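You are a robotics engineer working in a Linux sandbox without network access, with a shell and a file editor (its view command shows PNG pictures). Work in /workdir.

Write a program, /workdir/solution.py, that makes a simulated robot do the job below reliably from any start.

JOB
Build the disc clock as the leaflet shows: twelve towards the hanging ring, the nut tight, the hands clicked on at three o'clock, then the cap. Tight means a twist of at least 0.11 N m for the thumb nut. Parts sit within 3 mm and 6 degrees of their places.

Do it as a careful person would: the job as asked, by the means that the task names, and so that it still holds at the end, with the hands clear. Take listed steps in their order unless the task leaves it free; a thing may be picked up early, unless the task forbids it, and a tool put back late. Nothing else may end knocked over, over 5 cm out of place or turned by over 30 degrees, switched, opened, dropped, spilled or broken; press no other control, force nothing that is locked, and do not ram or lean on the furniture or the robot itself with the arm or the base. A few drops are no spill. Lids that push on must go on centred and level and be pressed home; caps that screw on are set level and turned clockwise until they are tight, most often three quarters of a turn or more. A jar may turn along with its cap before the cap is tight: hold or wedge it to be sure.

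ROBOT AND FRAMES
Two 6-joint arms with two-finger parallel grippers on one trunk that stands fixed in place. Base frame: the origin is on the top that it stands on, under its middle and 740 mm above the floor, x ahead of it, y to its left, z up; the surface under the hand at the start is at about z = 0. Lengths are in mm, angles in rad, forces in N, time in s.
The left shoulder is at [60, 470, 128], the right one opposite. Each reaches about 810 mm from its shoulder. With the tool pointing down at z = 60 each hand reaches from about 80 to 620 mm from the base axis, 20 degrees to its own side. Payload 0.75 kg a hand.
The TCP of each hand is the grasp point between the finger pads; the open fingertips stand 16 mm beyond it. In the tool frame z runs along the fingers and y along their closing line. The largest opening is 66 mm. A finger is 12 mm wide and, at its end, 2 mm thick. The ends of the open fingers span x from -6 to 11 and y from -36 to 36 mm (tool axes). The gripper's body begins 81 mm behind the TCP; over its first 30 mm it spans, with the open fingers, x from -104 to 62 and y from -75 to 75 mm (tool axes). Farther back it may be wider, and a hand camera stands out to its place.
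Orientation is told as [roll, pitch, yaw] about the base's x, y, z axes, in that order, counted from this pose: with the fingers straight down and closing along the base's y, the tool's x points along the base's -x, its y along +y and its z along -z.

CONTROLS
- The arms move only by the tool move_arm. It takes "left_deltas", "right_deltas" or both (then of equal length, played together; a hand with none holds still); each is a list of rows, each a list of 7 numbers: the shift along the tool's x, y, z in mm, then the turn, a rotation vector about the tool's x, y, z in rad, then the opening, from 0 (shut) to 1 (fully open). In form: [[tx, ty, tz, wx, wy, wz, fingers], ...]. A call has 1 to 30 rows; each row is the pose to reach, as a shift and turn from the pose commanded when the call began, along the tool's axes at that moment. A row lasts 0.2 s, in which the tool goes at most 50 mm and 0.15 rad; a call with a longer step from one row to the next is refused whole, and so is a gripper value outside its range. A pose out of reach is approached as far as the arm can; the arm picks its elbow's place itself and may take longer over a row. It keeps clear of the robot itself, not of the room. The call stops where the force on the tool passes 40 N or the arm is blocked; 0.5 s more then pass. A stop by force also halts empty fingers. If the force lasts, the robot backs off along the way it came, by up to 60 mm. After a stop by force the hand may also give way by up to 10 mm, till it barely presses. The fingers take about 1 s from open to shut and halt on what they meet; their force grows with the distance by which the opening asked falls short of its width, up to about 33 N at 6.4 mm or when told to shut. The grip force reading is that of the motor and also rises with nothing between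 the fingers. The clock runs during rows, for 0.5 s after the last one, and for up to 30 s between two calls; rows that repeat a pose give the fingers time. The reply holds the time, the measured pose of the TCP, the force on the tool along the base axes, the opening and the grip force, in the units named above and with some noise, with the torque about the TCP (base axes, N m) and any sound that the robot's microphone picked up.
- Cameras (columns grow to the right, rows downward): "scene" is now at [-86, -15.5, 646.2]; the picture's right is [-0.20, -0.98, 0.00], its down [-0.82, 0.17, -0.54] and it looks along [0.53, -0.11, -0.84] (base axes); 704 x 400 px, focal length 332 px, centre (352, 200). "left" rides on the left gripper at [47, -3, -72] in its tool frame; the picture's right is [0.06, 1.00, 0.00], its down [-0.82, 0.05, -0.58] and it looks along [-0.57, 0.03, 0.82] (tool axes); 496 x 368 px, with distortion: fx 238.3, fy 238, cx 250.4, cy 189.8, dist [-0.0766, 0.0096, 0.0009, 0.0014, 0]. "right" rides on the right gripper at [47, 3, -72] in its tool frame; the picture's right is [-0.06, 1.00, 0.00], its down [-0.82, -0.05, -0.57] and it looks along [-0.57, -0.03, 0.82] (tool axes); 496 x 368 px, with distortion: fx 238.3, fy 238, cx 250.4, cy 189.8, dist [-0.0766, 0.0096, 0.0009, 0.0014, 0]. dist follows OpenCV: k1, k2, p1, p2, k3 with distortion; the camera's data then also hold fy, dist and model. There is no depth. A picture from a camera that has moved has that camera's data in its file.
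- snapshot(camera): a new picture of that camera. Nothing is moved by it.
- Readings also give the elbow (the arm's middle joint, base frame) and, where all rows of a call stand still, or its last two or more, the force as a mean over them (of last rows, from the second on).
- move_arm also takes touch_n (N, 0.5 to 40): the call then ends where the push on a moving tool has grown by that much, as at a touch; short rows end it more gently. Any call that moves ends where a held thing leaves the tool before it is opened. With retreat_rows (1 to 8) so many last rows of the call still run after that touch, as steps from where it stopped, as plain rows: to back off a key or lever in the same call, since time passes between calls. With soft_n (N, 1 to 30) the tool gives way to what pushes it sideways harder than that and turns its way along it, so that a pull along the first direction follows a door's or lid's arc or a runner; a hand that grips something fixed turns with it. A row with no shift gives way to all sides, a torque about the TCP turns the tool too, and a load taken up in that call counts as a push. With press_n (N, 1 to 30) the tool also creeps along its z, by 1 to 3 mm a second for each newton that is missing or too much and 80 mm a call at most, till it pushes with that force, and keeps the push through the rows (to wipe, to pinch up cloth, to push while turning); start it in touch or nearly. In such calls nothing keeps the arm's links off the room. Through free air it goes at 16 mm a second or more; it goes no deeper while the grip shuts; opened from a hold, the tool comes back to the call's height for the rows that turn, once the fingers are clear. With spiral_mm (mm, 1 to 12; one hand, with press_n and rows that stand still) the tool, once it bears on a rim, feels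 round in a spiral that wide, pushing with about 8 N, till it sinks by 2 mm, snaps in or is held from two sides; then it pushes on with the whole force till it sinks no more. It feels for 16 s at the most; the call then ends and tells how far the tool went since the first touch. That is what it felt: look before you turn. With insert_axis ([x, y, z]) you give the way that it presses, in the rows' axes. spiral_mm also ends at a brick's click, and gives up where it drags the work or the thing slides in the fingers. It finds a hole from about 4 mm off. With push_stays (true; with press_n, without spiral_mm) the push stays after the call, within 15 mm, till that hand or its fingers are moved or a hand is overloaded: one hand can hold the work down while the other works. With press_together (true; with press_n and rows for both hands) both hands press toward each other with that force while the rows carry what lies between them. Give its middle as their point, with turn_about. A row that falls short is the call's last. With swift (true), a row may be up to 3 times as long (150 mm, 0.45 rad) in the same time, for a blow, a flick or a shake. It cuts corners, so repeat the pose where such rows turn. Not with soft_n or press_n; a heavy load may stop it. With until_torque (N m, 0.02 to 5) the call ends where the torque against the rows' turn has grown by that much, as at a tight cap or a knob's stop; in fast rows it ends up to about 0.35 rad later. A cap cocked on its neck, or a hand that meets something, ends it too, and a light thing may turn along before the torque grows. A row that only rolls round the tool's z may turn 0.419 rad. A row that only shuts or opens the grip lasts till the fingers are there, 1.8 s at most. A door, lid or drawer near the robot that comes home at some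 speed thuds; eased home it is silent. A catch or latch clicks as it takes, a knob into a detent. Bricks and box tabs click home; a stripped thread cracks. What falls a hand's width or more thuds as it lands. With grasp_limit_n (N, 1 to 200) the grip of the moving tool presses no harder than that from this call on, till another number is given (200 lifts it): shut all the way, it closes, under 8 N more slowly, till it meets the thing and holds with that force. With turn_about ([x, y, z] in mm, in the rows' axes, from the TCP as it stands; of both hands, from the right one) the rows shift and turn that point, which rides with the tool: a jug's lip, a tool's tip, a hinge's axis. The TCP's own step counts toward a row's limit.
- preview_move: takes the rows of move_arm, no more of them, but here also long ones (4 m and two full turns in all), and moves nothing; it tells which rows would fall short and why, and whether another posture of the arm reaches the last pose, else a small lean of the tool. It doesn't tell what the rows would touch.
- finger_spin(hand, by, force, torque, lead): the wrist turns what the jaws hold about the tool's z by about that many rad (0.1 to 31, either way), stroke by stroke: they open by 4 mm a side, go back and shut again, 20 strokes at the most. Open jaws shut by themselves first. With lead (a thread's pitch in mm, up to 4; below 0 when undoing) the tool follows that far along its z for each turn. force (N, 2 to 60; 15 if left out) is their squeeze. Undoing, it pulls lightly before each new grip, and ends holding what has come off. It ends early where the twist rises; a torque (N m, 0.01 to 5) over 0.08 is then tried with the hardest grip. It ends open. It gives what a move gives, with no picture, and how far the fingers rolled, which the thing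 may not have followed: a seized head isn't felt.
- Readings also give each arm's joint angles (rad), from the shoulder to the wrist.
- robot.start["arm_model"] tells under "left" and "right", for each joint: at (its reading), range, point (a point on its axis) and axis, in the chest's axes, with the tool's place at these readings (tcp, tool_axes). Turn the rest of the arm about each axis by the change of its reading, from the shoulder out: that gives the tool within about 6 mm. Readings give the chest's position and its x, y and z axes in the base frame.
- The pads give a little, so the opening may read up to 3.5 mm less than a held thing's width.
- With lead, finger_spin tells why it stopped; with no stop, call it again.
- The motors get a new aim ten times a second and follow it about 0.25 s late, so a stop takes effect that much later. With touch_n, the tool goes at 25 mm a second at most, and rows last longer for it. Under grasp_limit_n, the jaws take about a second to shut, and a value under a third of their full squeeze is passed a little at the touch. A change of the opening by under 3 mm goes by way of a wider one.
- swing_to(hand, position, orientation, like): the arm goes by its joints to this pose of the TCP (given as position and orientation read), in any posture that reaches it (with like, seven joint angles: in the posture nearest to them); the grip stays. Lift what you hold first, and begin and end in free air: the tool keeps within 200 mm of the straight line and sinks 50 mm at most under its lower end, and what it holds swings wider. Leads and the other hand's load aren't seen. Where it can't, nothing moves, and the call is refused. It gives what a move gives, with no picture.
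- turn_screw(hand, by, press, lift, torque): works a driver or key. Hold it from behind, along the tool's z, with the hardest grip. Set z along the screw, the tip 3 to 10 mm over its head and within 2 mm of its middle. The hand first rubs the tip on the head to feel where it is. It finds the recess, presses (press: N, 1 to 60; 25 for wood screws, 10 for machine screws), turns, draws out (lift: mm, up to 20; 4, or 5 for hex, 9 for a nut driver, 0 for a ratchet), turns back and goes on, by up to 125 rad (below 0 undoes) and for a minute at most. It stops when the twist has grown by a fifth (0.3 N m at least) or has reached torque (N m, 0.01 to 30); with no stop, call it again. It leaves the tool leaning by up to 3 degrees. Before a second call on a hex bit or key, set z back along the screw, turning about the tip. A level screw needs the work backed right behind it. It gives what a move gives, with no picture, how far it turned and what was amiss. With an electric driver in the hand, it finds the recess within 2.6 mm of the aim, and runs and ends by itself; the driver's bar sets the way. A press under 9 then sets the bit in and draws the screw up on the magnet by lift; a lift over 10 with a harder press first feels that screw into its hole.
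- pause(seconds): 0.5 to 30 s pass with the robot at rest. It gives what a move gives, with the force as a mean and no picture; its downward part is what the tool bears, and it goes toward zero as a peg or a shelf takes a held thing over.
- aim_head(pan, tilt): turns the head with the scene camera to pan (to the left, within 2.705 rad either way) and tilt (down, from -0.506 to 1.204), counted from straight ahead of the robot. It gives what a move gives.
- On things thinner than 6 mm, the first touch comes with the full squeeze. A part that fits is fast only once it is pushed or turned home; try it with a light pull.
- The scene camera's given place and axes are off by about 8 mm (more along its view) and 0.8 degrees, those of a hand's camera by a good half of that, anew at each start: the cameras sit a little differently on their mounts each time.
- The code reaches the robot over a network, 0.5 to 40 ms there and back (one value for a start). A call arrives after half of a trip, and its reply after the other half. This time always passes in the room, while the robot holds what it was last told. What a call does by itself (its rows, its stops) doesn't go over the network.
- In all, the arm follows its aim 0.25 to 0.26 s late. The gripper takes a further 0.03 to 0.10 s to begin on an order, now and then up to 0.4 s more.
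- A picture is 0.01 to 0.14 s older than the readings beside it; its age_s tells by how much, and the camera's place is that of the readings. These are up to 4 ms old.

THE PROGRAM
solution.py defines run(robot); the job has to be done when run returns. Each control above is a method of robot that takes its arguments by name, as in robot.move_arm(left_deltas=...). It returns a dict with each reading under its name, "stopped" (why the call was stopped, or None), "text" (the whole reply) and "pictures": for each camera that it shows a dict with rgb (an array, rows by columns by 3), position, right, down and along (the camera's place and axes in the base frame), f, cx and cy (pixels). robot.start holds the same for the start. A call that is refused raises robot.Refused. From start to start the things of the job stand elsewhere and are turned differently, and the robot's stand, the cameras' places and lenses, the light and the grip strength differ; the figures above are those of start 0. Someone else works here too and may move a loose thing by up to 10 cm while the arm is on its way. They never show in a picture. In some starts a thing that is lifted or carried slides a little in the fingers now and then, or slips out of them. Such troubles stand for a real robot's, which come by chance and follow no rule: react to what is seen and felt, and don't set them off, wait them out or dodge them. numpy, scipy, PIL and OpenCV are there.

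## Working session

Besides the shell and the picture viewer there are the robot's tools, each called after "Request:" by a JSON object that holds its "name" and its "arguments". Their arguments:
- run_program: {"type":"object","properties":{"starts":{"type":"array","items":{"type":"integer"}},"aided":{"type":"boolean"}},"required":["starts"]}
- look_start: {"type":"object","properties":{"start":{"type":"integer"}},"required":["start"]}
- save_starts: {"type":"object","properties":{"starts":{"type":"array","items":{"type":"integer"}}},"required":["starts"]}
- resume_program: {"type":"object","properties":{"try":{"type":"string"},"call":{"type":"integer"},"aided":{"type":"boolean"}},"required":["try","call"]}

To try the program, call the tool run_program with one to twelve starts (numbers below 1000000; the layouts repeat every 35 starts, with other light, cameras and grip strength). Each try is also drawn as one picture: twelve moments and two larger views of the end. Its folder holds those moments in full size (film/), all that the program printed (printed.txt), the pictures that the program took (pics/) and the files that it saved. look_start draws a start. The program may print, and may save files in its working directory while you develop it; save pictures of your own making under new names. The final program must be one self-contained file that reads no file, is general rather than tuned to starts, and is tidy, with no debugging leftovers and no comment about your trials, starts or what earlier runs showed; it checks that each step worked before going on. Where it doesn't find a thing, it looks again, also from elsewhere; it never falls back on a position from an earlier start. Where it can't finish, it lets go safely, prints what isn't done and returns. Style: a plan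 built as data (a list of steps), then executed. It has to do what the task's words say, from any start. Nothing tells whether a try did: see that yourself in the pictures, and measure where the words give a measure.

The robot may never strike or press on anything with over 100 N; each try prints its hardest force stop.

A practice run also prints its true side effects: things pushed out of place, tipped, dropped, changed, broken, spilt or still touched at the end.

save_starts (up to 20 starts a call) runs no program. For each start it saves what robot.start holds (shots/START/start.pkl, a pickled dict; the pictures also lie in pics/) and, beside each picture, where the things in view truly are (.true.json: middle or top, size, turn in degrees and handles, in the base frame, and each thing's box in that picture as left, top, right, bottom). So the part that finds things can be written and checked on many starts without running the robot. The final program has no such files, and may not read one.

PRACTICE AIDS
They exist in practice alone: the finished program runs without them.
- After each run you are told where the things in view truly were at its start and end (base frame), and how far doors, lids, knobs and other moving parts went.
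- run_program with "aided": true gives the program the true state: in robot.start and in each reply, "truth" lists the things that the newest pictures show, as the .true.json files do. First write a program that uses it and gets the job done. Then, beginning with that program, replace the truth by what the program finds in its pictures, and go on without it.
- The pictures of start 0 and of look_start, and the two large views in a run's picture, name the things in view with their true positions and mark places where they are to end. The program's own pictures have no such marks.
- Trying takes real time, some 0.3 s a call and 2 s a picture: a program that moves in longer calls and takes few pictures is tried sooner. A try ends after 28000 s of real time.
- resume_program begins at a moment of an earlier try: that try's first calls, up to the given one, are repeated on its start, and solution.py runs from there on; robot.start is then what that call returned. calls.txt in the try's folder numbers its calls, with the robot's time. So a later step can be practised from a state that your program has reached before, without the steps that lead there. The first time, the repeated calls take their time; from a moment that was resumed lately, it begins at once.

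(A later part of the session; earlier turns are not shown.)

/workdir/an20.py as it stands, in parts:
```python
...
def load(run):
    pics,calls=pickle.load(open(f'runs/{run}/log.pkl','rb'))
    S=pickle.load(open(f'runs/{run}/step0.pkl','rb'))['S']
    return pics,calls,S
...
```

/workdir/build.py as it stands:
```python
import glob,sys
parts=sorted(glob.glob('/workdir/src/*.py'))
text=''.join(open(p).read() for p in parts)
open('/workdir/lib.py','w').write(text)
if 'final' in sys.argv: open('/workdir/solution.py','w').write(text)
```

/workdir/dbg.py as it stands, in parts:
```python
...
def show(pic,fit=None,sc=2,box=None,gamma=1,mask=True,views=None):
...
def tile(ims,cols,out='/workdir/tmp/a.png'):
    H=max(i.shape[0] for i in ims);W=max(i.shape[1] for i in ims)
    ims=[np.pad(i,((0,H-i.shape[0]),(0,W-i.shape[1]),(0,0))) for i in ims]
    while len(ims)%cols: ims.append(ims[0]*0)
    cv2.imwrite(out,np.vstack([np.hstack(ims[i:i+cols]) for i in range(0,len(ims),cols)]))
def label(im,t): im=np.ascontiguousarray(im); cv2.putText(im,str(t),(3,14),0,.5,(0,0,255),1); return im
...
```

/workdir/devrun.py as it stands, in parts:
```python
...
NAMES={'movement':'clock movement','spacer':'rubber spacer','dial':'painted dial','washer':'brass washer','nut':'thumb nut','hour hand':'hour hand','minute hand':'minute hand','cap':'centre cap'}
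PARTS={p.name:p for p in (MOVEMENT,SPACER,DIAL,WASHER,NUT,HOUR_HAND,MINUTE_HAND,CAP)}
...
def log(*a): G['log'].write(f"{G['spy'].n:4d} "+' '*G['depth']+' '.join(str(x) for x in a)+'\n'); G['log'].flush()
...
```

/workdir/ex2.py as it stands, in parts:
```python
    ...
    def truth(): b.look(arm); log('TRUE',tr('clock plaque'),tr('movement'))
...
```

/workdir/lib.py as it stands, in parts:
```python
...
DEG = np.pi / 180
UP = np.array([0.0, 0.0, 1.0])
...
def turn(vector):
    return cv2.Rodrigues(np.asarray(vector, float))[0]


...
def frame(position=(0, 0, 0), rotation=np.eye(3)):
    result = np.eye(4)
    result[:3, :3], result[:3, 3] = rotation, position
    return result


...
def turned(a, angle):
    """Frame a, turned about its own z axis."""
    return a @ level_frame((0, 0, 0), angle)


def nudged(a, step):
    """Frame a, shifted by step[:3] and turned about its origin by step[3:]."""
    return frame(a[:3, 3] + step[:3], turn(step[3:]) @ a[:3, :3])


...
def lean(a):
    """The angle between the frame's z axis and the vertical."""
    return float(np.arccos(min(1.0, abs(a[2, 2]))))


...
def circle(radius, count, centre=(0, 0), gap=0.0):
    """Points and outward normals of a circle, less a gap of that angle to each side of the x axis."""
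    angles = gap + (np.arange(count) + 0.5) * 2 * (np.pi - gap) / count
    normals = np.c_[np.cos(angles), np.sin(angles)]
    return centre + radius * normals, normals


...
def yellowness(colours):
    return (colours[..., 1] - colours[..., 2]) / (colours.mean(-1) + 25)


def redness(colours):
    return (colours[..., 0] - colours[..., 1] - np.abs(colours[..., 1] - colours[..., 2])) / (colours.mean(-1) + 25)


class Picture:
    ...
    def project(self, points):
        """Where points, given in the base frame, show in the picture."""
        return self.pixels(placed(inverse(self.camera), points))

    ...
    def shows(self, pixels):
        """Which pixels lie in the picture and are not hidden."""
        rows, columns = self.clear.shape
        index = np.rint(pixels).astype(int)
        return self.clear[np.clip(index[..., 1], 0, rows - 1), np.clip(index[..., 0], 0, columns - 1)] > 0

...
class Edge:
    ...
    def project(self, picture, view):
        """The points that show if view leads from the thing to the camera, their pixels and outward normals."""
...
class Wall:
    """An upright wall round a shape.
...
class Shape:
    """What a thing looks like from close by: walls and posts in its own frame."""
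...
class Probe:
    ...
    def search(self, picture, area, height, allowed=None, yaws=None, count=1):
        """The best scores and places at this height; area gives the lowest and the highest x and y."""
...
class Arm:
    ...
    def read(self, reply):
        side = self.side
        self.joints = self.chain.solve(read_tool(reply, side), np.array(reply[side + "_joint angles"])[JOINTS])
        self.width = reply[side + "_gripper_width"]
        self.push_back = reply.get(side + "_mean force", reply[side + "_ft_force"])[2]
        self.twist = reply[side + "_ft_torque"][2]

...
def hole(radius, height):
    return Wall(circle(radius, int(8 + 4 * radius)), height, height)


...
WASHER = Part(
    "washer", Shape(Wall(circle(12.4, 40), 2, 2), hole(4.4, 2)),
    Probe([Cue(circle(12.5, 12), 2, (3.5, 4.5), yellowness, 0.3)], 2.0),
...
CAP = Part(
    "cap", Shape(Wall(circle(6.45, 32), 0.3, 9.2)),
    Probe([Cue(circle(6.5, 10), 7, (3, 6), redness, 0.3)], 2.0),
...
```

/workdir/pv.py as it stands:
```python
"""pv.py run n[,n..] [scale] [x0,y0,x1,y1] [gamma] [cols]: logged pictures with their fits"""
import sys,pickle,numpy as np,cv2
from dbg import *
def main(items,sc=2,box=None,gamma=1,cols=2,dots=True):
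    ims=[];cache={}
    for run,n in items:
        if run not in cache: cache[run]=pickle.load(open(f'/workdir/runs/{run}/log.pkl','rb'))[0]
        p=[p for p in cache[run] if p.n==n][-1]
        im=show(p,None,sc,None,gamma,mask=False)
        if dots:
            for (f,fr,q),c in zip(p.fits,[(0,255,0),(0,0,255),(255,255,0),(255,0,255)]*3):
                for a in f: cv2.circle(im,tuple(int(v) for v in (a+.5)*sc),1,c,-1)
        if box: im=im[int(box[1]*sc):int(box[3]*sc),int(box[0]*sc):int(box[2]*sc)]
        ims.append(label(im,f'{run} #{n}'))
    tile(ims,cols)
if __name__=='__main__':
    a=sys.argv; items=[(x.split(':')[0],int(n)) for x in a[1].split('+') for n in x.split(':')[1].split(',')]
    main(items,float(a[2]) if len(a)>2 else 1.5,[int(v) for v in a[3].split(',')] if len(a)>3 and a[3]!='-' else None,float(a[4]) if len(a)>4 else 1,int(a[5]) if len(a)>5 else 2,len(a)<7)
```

View /workdir/tmp/a.png

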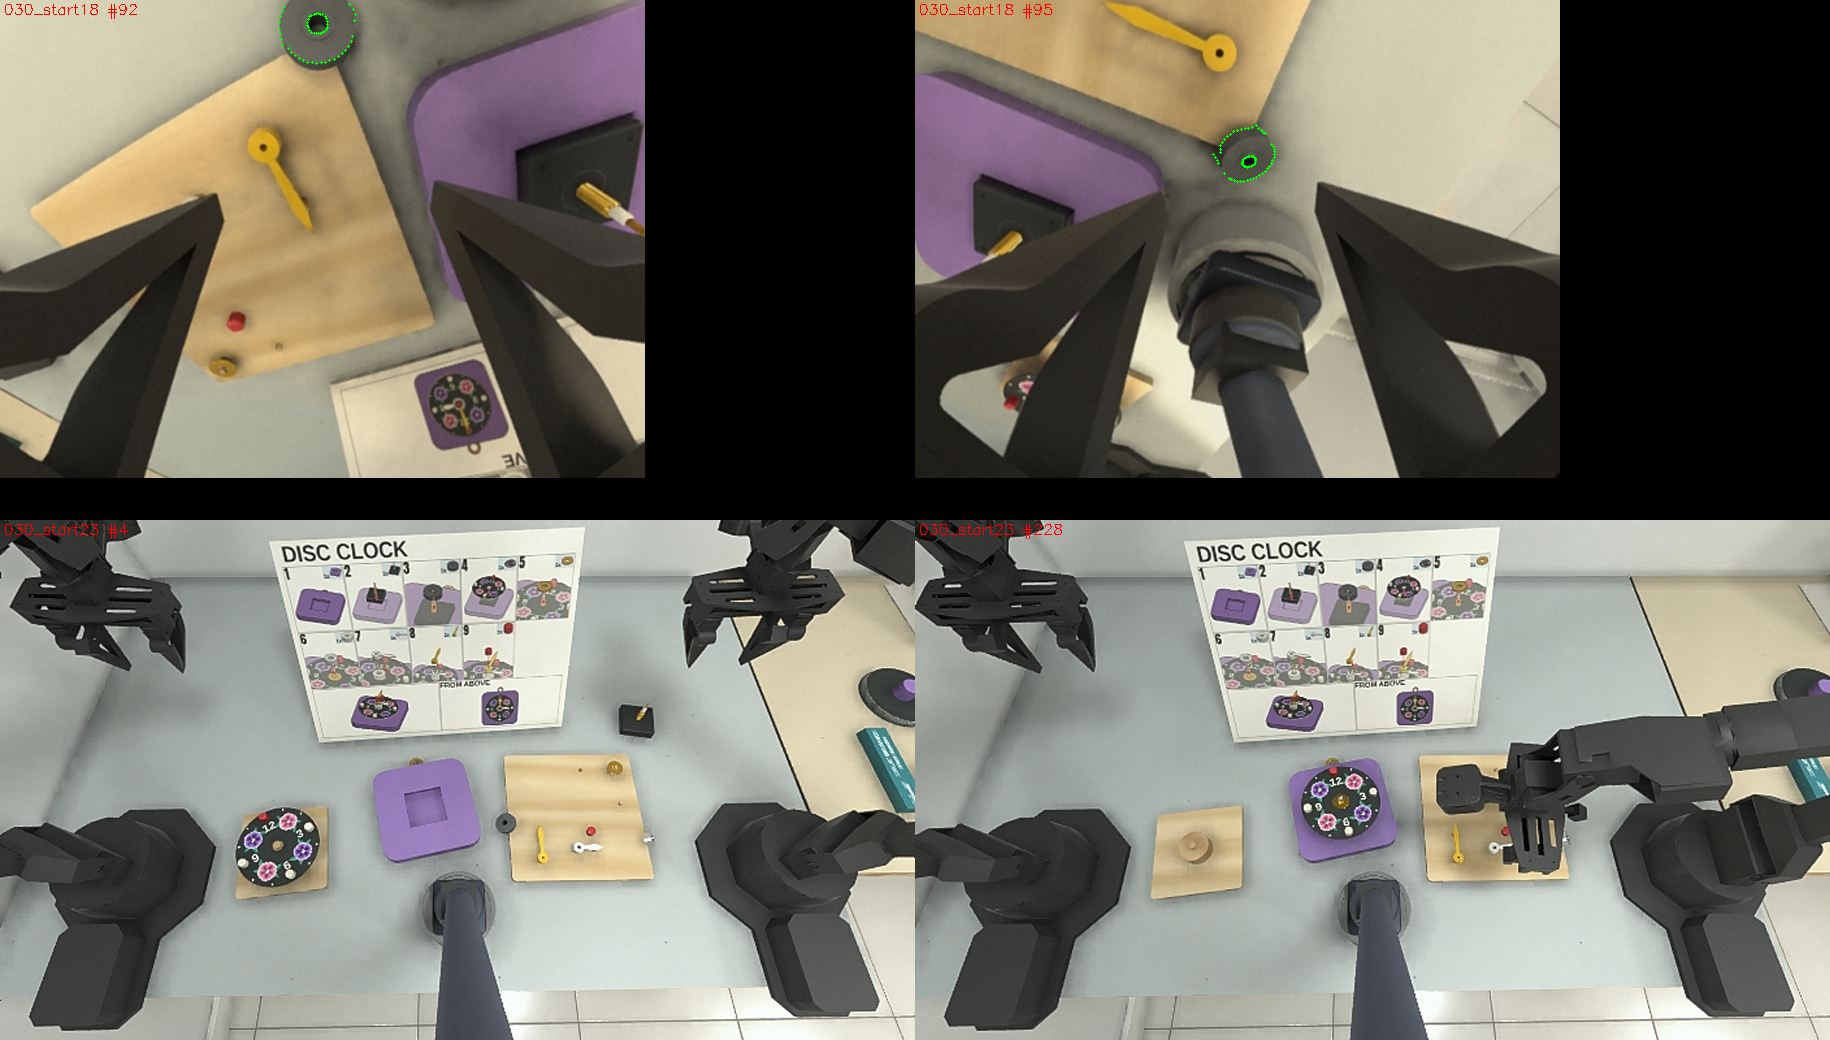

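```bash
cd /workdir && cat > z.py <<'E'
"""z.py run part half scale [a b]: crops round a part's true place in all logged hand pictures"""
import sys,pickle,numpy as np,cv2,devrun
from dbg import *
from devrun import NAMES
run,part,half,sc=sys.argv[1],NAMES.get(sys.argv[2],sys.argv[2]),int(sys.argv[3]),float(sys.argv[4])
a,b=(int(sys.argv[5]),int(sys.argv[6])) if len(sys.argv)>6 else (0,9999)
P=pickle.load(open(f'/workdir/runs/{run}/log.pkl','rb'))[0]; ims=[]
for p in P:
    if a<=p.n<=b and part in p.truth:
        c=np.array(p.truth[part]['centre'],float); u=p.project(c)
        if p.shows(u[None])[0] and (p.name!='scene' or len(sys.argv)>7):
            im=cv2.getRectSubPix(p.rgb,(2*half,2*half),tuple(map(float,u)))[:,:,::-1]
            ims.append(label(cv2.resize(im,None,fx=sc,fy=sc,interpolation=cv2.INTER_CUBIC),f'#{p.n}'))
print(len(ims)); tile(ims[:18],6)
E
python3 z.py 030_start23 nut 40 3 0 330
```

```text
7
```

View /workdir/tmp/a.png

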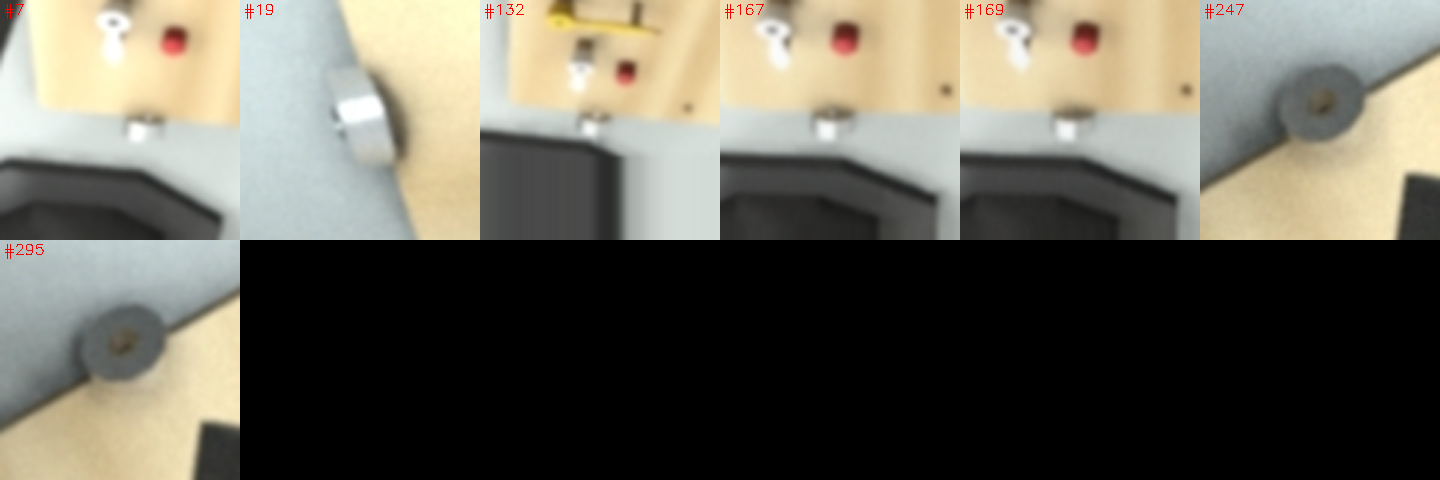

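```bash
cd /workdir && grep -h "check_hold\|  fit " runs/030_start1/log.txt | awk '$1>=197 && $1<=223' | sed 's/  */ /g'| cut -c1-130; python3 pv.py 030_start1:197,221,223+030_start4:167,169+030_start26:163 3.2 190,85,315,210 0.8 3
```

```text
 197 check_hold > was [ 3.8 0. 14.4] y179.9 t2.7 truth-in-tool [ 4.4 0.9 12.8] <[ 274. -259. 34.] y-90 t0>
 197 fit #197 [ 3.9 -0. 14.3] y179.8 t2.2 q0.63 s0
 197 fit #197 [ 2.4 0. 18. ] y179.9 t12.5 q0.83 s0
 212 fit #212 [ 246. -343.4 -1.2] y-0.0 t1.9 q1.00 s2
 214 fit #214 [ 246.6 -343.8 -1.3] y0.0 t0.7 q0.97 s0
 221 check_hold > was [ 3.2 0. 17.7] y-149.9 t0.9 truth-in-tool [ 1.1 0.5 16.7] <[ 250. -341. 16.] y-82 t1>
 221 fit #221 [ 2.2 -0.1 17.5] y-149.9 t0.2 q0.82 s1
 221 fit #221 [ 1.3 -0.1 19.3] y-149.8 t4.2 q0.82 s1
 221 check_hold [ 2.2 -0.1 17.5] y-149.9 t0.2 w22.4
 223 check_hold > was [ 2.2 -0.1 17.5] y-149.9 t0.2 truth-in-tool [ 2.5 1.5 16.4] <[164. 57. 84.] y-37 t1>
 223 fit #223 [ 2.7 -0.1 16.9] y-149.9 t1.2 q0.69 s1
 223 fit #223 [-0.1 -0.1 21.6] y-149.9 t3.5 q0.84 s3
 223 check_hold [-0.1 -0.1 21.6] y-149.9 t3.5 w22.4Traceback (most recent call last):
  File "/workdir/pv.py", line 18, in <module>
    main(items,float(a[2]) if len(a)>2 else 1.5,[int(v) for v in a[3].split(',')] if len(a)>3 and a[3]!='-' else None,float(a[4]) if len(a)>4 else 1,int(a[5]) if len(a)>5 else 2,len(a)<7)
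    ~~~~^^^^^^^^^^^^^^^^^^^^^^^^^^^^^^^^^^^^^^^^^^^^^^^^^^^^^^^^^^^^^^^^^^^^^^^^^^^^^^^^^^^^^^^^^^^^^^^^^^^^^^^^^^^^^^^^^^^^^^^^^^^^^^^^^^^^^^^^^^^^^^^^^^^^^^^^^^^^^^^^^^^^^^^^^^^^^^^^^^^
  File "/workdir/pv.py", line 8, in main
    p=[p for p in cache[run] if p.n==n][-1]
      ~~~~~~~~~~~~~~~~~~~~~~~~~~~~~~~~~^^^^
IndexError: list index out of range
```

View /workdir/tmp/a.png

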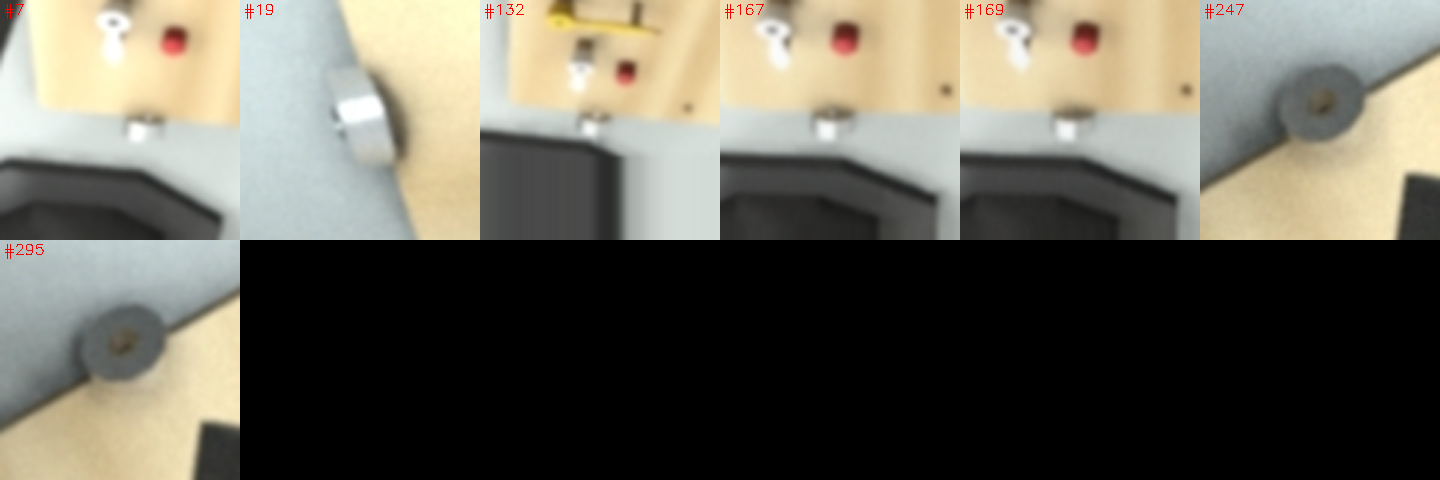

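```bash
cd /workdir && cat > holds.py <<'E'
"""collect in-hand checks: list of (run, n, part, picture, was, result)"""
import re,glob,pickle,sys,numpy as np,devrun
from dbg import *
def collect(pattern):
    out=[]
    for d in sorted(glob.glob(f'/workdir/runs/{pattern}')):
        try: P={p.n:p for p in pickle.load(open(d+'/log.pkl','rb'))[0]}
        except Exception: continue
        part=None
        for l in open(d+'/log.txt'):
            m=re.search(r'(pick_up|put_on) > (.*)',l)
            if m: part=m[2].strip()
            if 'check_hold >' in l: out.append((d.split('/')[-1],int(l[:4]),part,P[int(l[:4])]))
    return out
if __name__=='__main__':
    import cv2
    sc=float(sys.argv[3]); box=[int(v) for v in sys.argv[4].split(',')]; ims=[]
    for run,n,part,p in collect(sys.argv[1]):
        if part==sys.argv[2]:
            im=show(p,None,sc,None,0.8,mask=False)
            for (f,fr,q),c in zip(p.fits,[(0,255,0),(0,0,255)]):
                for a in f: cv2.circle(im,tuple(int(v) for v in (a+.5)*sc),1,c,-1)
            ims.append(label(im[int(box[1]*sc):int(box[3]*sc),int(box[0]*sc):int(box[2]*sc)].copy(),f'{run[4:]} #{n} '+' '.join(f'{q:.2f}' for _,_,q in p.fits)))
    tile(ims[:int(sys.argv[6]) if len(sys.argv)>6 else 12],int(sys.argv[5]))
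E
python3 holds.py '030*' washer 3.4 195,95,305,205 4
```

```text
(no output)
```

View /workdir/tmp/a.png

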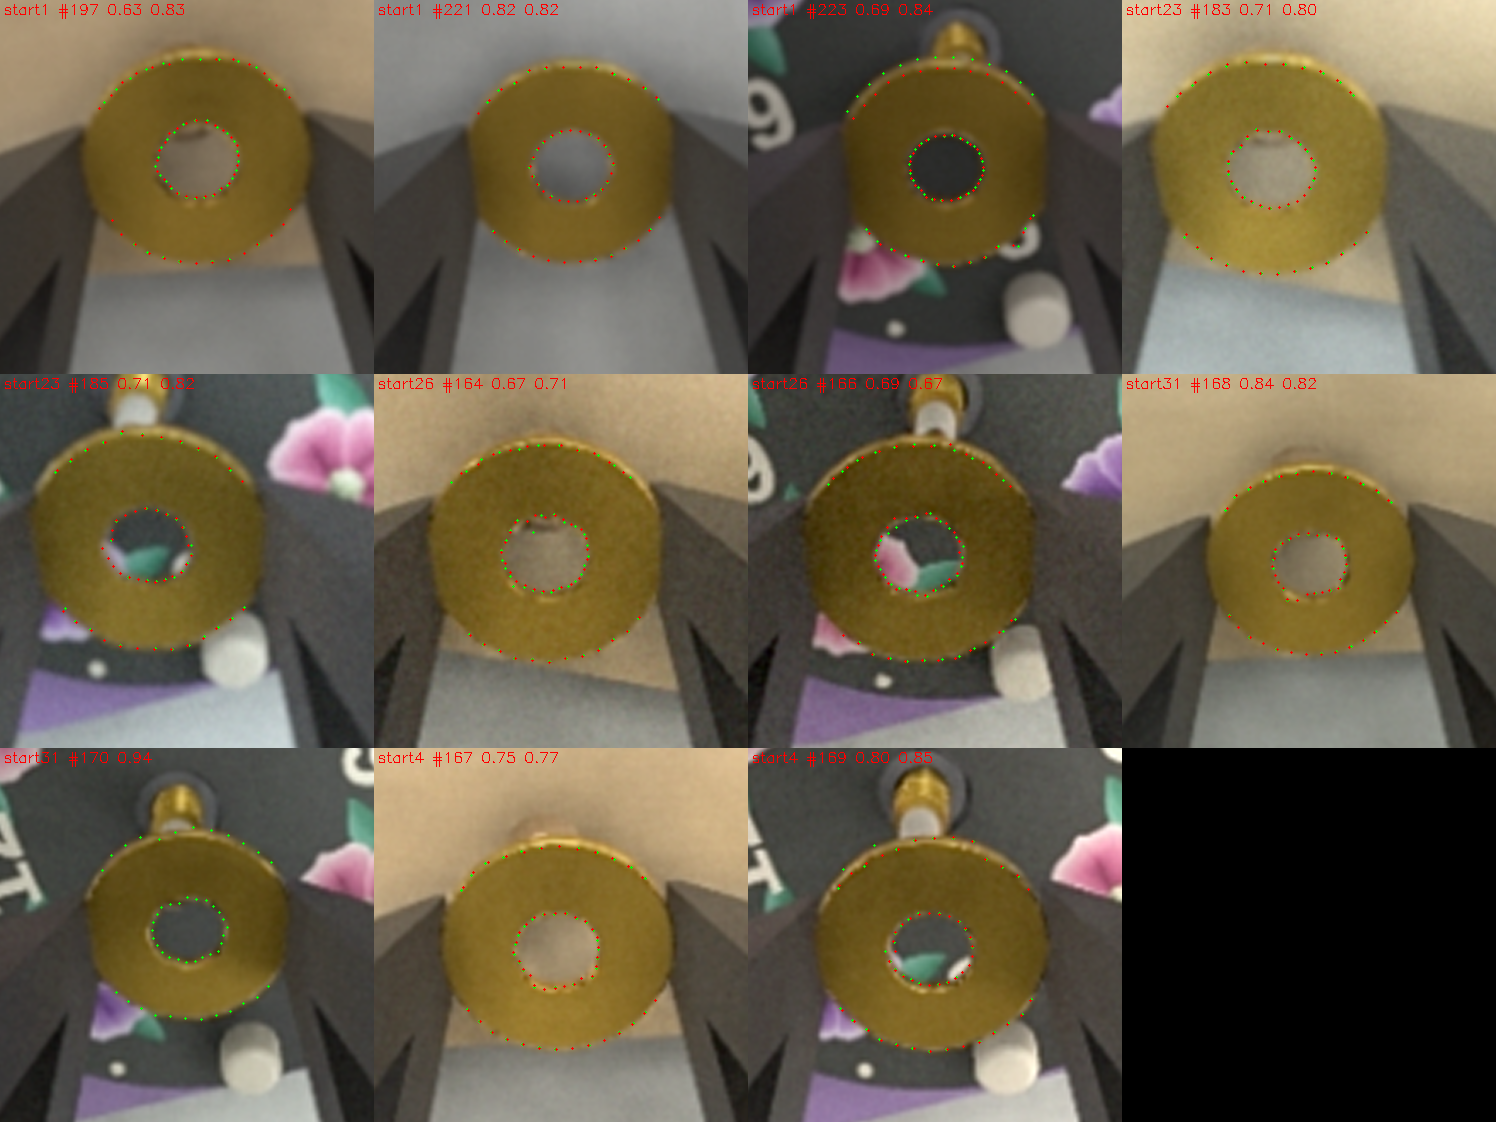

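```bash
cd /workdir && python3 - <<'E'
def sub(path,a,b,n=1):
    s=open(path).read(); assert s.count(a)>=1,(path,a); open(path,'w').write(s.replace(a,b) if n==0 else s.replace(a,b,n))
sub('src/b_picture.py','''def redness(colours):''','''def blueness(colours):
    return -yellowness(colours)


def redness(colours):''')
e='src/e_parts.py'
sub(e,'Shape(Wall(circle(12.4, 40), 2, 2), hole(4.4, 2))','Shape(Wall(circle(12.4, 40), 0.2, 2, yellowness, 0.12), Wall(circle(4.4, 24), 2, 0.3, blueness, 0.12))')
sub(e,'Shape(Wall(circle(6.45, 32), 0.3, 9.2))','Shape(Wall(circle(6.45, 56), 0.3, 9.2, redness, 0.15))')
E
python3 build.py; cat > th.py <<'E'
import re,glob,pickle,sys,numpy as np,devrun,lib
from lib import *
from devrun import PARTS,fr
from holds import collect
devrun.log=lambda *a:None
lib.Shape.fit=lib.Shape.fit.__wrapped__
items=collect(sys.argv[1]); only=sys.argv[2:] 
for run,n,name,p in items:
    if only and name not in only: continue
    part=PARTS[name]; L=[l for l in open(f'runs/{run}/log.txt')]
    i=[k for k,l in enumerate(L) if l[:4].strip()==str(n) and 'check_hold >' in l][0]
    first='put_on' not in [m[1] for l in L[:i] for m in [re.search(r'(pick_up|put_on) >',l)] if m][-1]
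    m=re.search(r'was \[(.*?)\] y(\S+) t(\S+) truth-in-tool \[(.*?)\].* t(\d+)>',L[i])
    if first: held=frame(np.array(m[1].split(),float),turn(UP*float(m[2])*DEG)@np.diag([1.,-1,-1]))
    turns=np.arange(-9,10,3)*DEG if part.period>np.pi else [0]
    fit=part.shape.fit(p,p.mount,[turned(held,a) for a in turns],(3,8),[1.2,0.5,1.0,.015,.03,.05] if first else [.6,.3,1.5,.015,.03,.05])
    guesses=[nudged(fit.frame,np.array([0,0,s,0,pi*DEG,0])) for s in (-2,1,4,7) for pi in range(-30,31,6)]
    slid=part.shape.fit(p,p.mount,guesses,(3,22),[2,.8,3,.015,.1,.05],tries=3)
    print(run[4:],n,name[:6],'1st' if first else '2nd','was',held[:3,3],'->',fit.frame[:3,3],f't{lean(fit.frame)/DEG:.1f} q{fit.quality:.2f} s{fit.surprise:.0f} | slid',slid.frame[:3,3],f't{lean(slid.frame)/DEG:.0f} q{slid.quality:.2f} | true z',m[4].split()[2],'t',m[5])
    held=fit.frame
E
python3 th.py '030*' | sort -k3,3 -s | sed 's/  */ /g; s/\[ /[/g'
```

```text
Traceback (most recent call last):
  File "/workdir/th.py", line 16, in <module>
    fit=part.shape.fit(p,p.mount,[turned(held,a) for a in turns],(3,8),[1.2,0.5,1.0,.015,.03,.05] if first else [.6,.3,1.5,.015,.03,.05])
  File "/workdir/lib.py", line 426, in fit
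    for guess in self.match(picture, eye, guesses, reach)[:tries]:
                 ~~~~~~~~~~^^^^^^^^^^^^^^^^^^^^^^^^^^^^^^
  File "/workdir/lib.py", line 408, in match
    maps = np.pad(picture.edge_maps * picture.clear, ((0, 0), (margin, margin), (margin, margin)))
                  ^^^^^^^^^^^^^^^^^
  File "/workdir/lib.py", line 254, in edge_maps
    smooth = cv2.GaussianBlur(np.log(self.rgb + 20), (0, 0), 1.0)
cv2.error: OpenCV(4.12.0) /io/opencv/modules/imgproc/src/smooth.dispatch.cpp:202: error: (-2:Unspecified error) in function 'cv::Mat cv::getGaussianKernel(int, double, int)'
> :
>     'ktype == CV_32F || ktype == CV_64F'
> where
>     'ktype' is 7 (CV_16F)
```

```bash
cd /workdir && ls && wc -l src/*.py
```

```text
__pycache__
an1.py
an2.py
an20.py
an21.py
an3.py
an4.py
an5.py
an6.py
an7.py
an8.py
an9.py
build.py
dbg.py
dev.py
devrun.py
ex1.py
ex2.py
ex3.py
grid.py
holds.py
k1.py
kin.py
lg.py
lib.py
mont.py
mont2.py
pics
pv.py
runs
shots
solution.py
src
start0
t1.py
t10.py
t11.py
t2.py
t3.py
t30.py
t4.py
t5.py
t6.py
t7.py
t8.py
t9.py
tab.py
th.py
tmp
v.py
vis.py
x.py
yaws.py
z.py
  146 src/a_geometry.py
  342 src/b_picture.py
  218 src/c_survey.py
  200 src/d_arm.py
   91 src/e_parts.py
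  138 src/f_room.py
  188 src/g_scout.py
  373 src/h_builder.py
   53 src/i_plan.py
 1749 total
```

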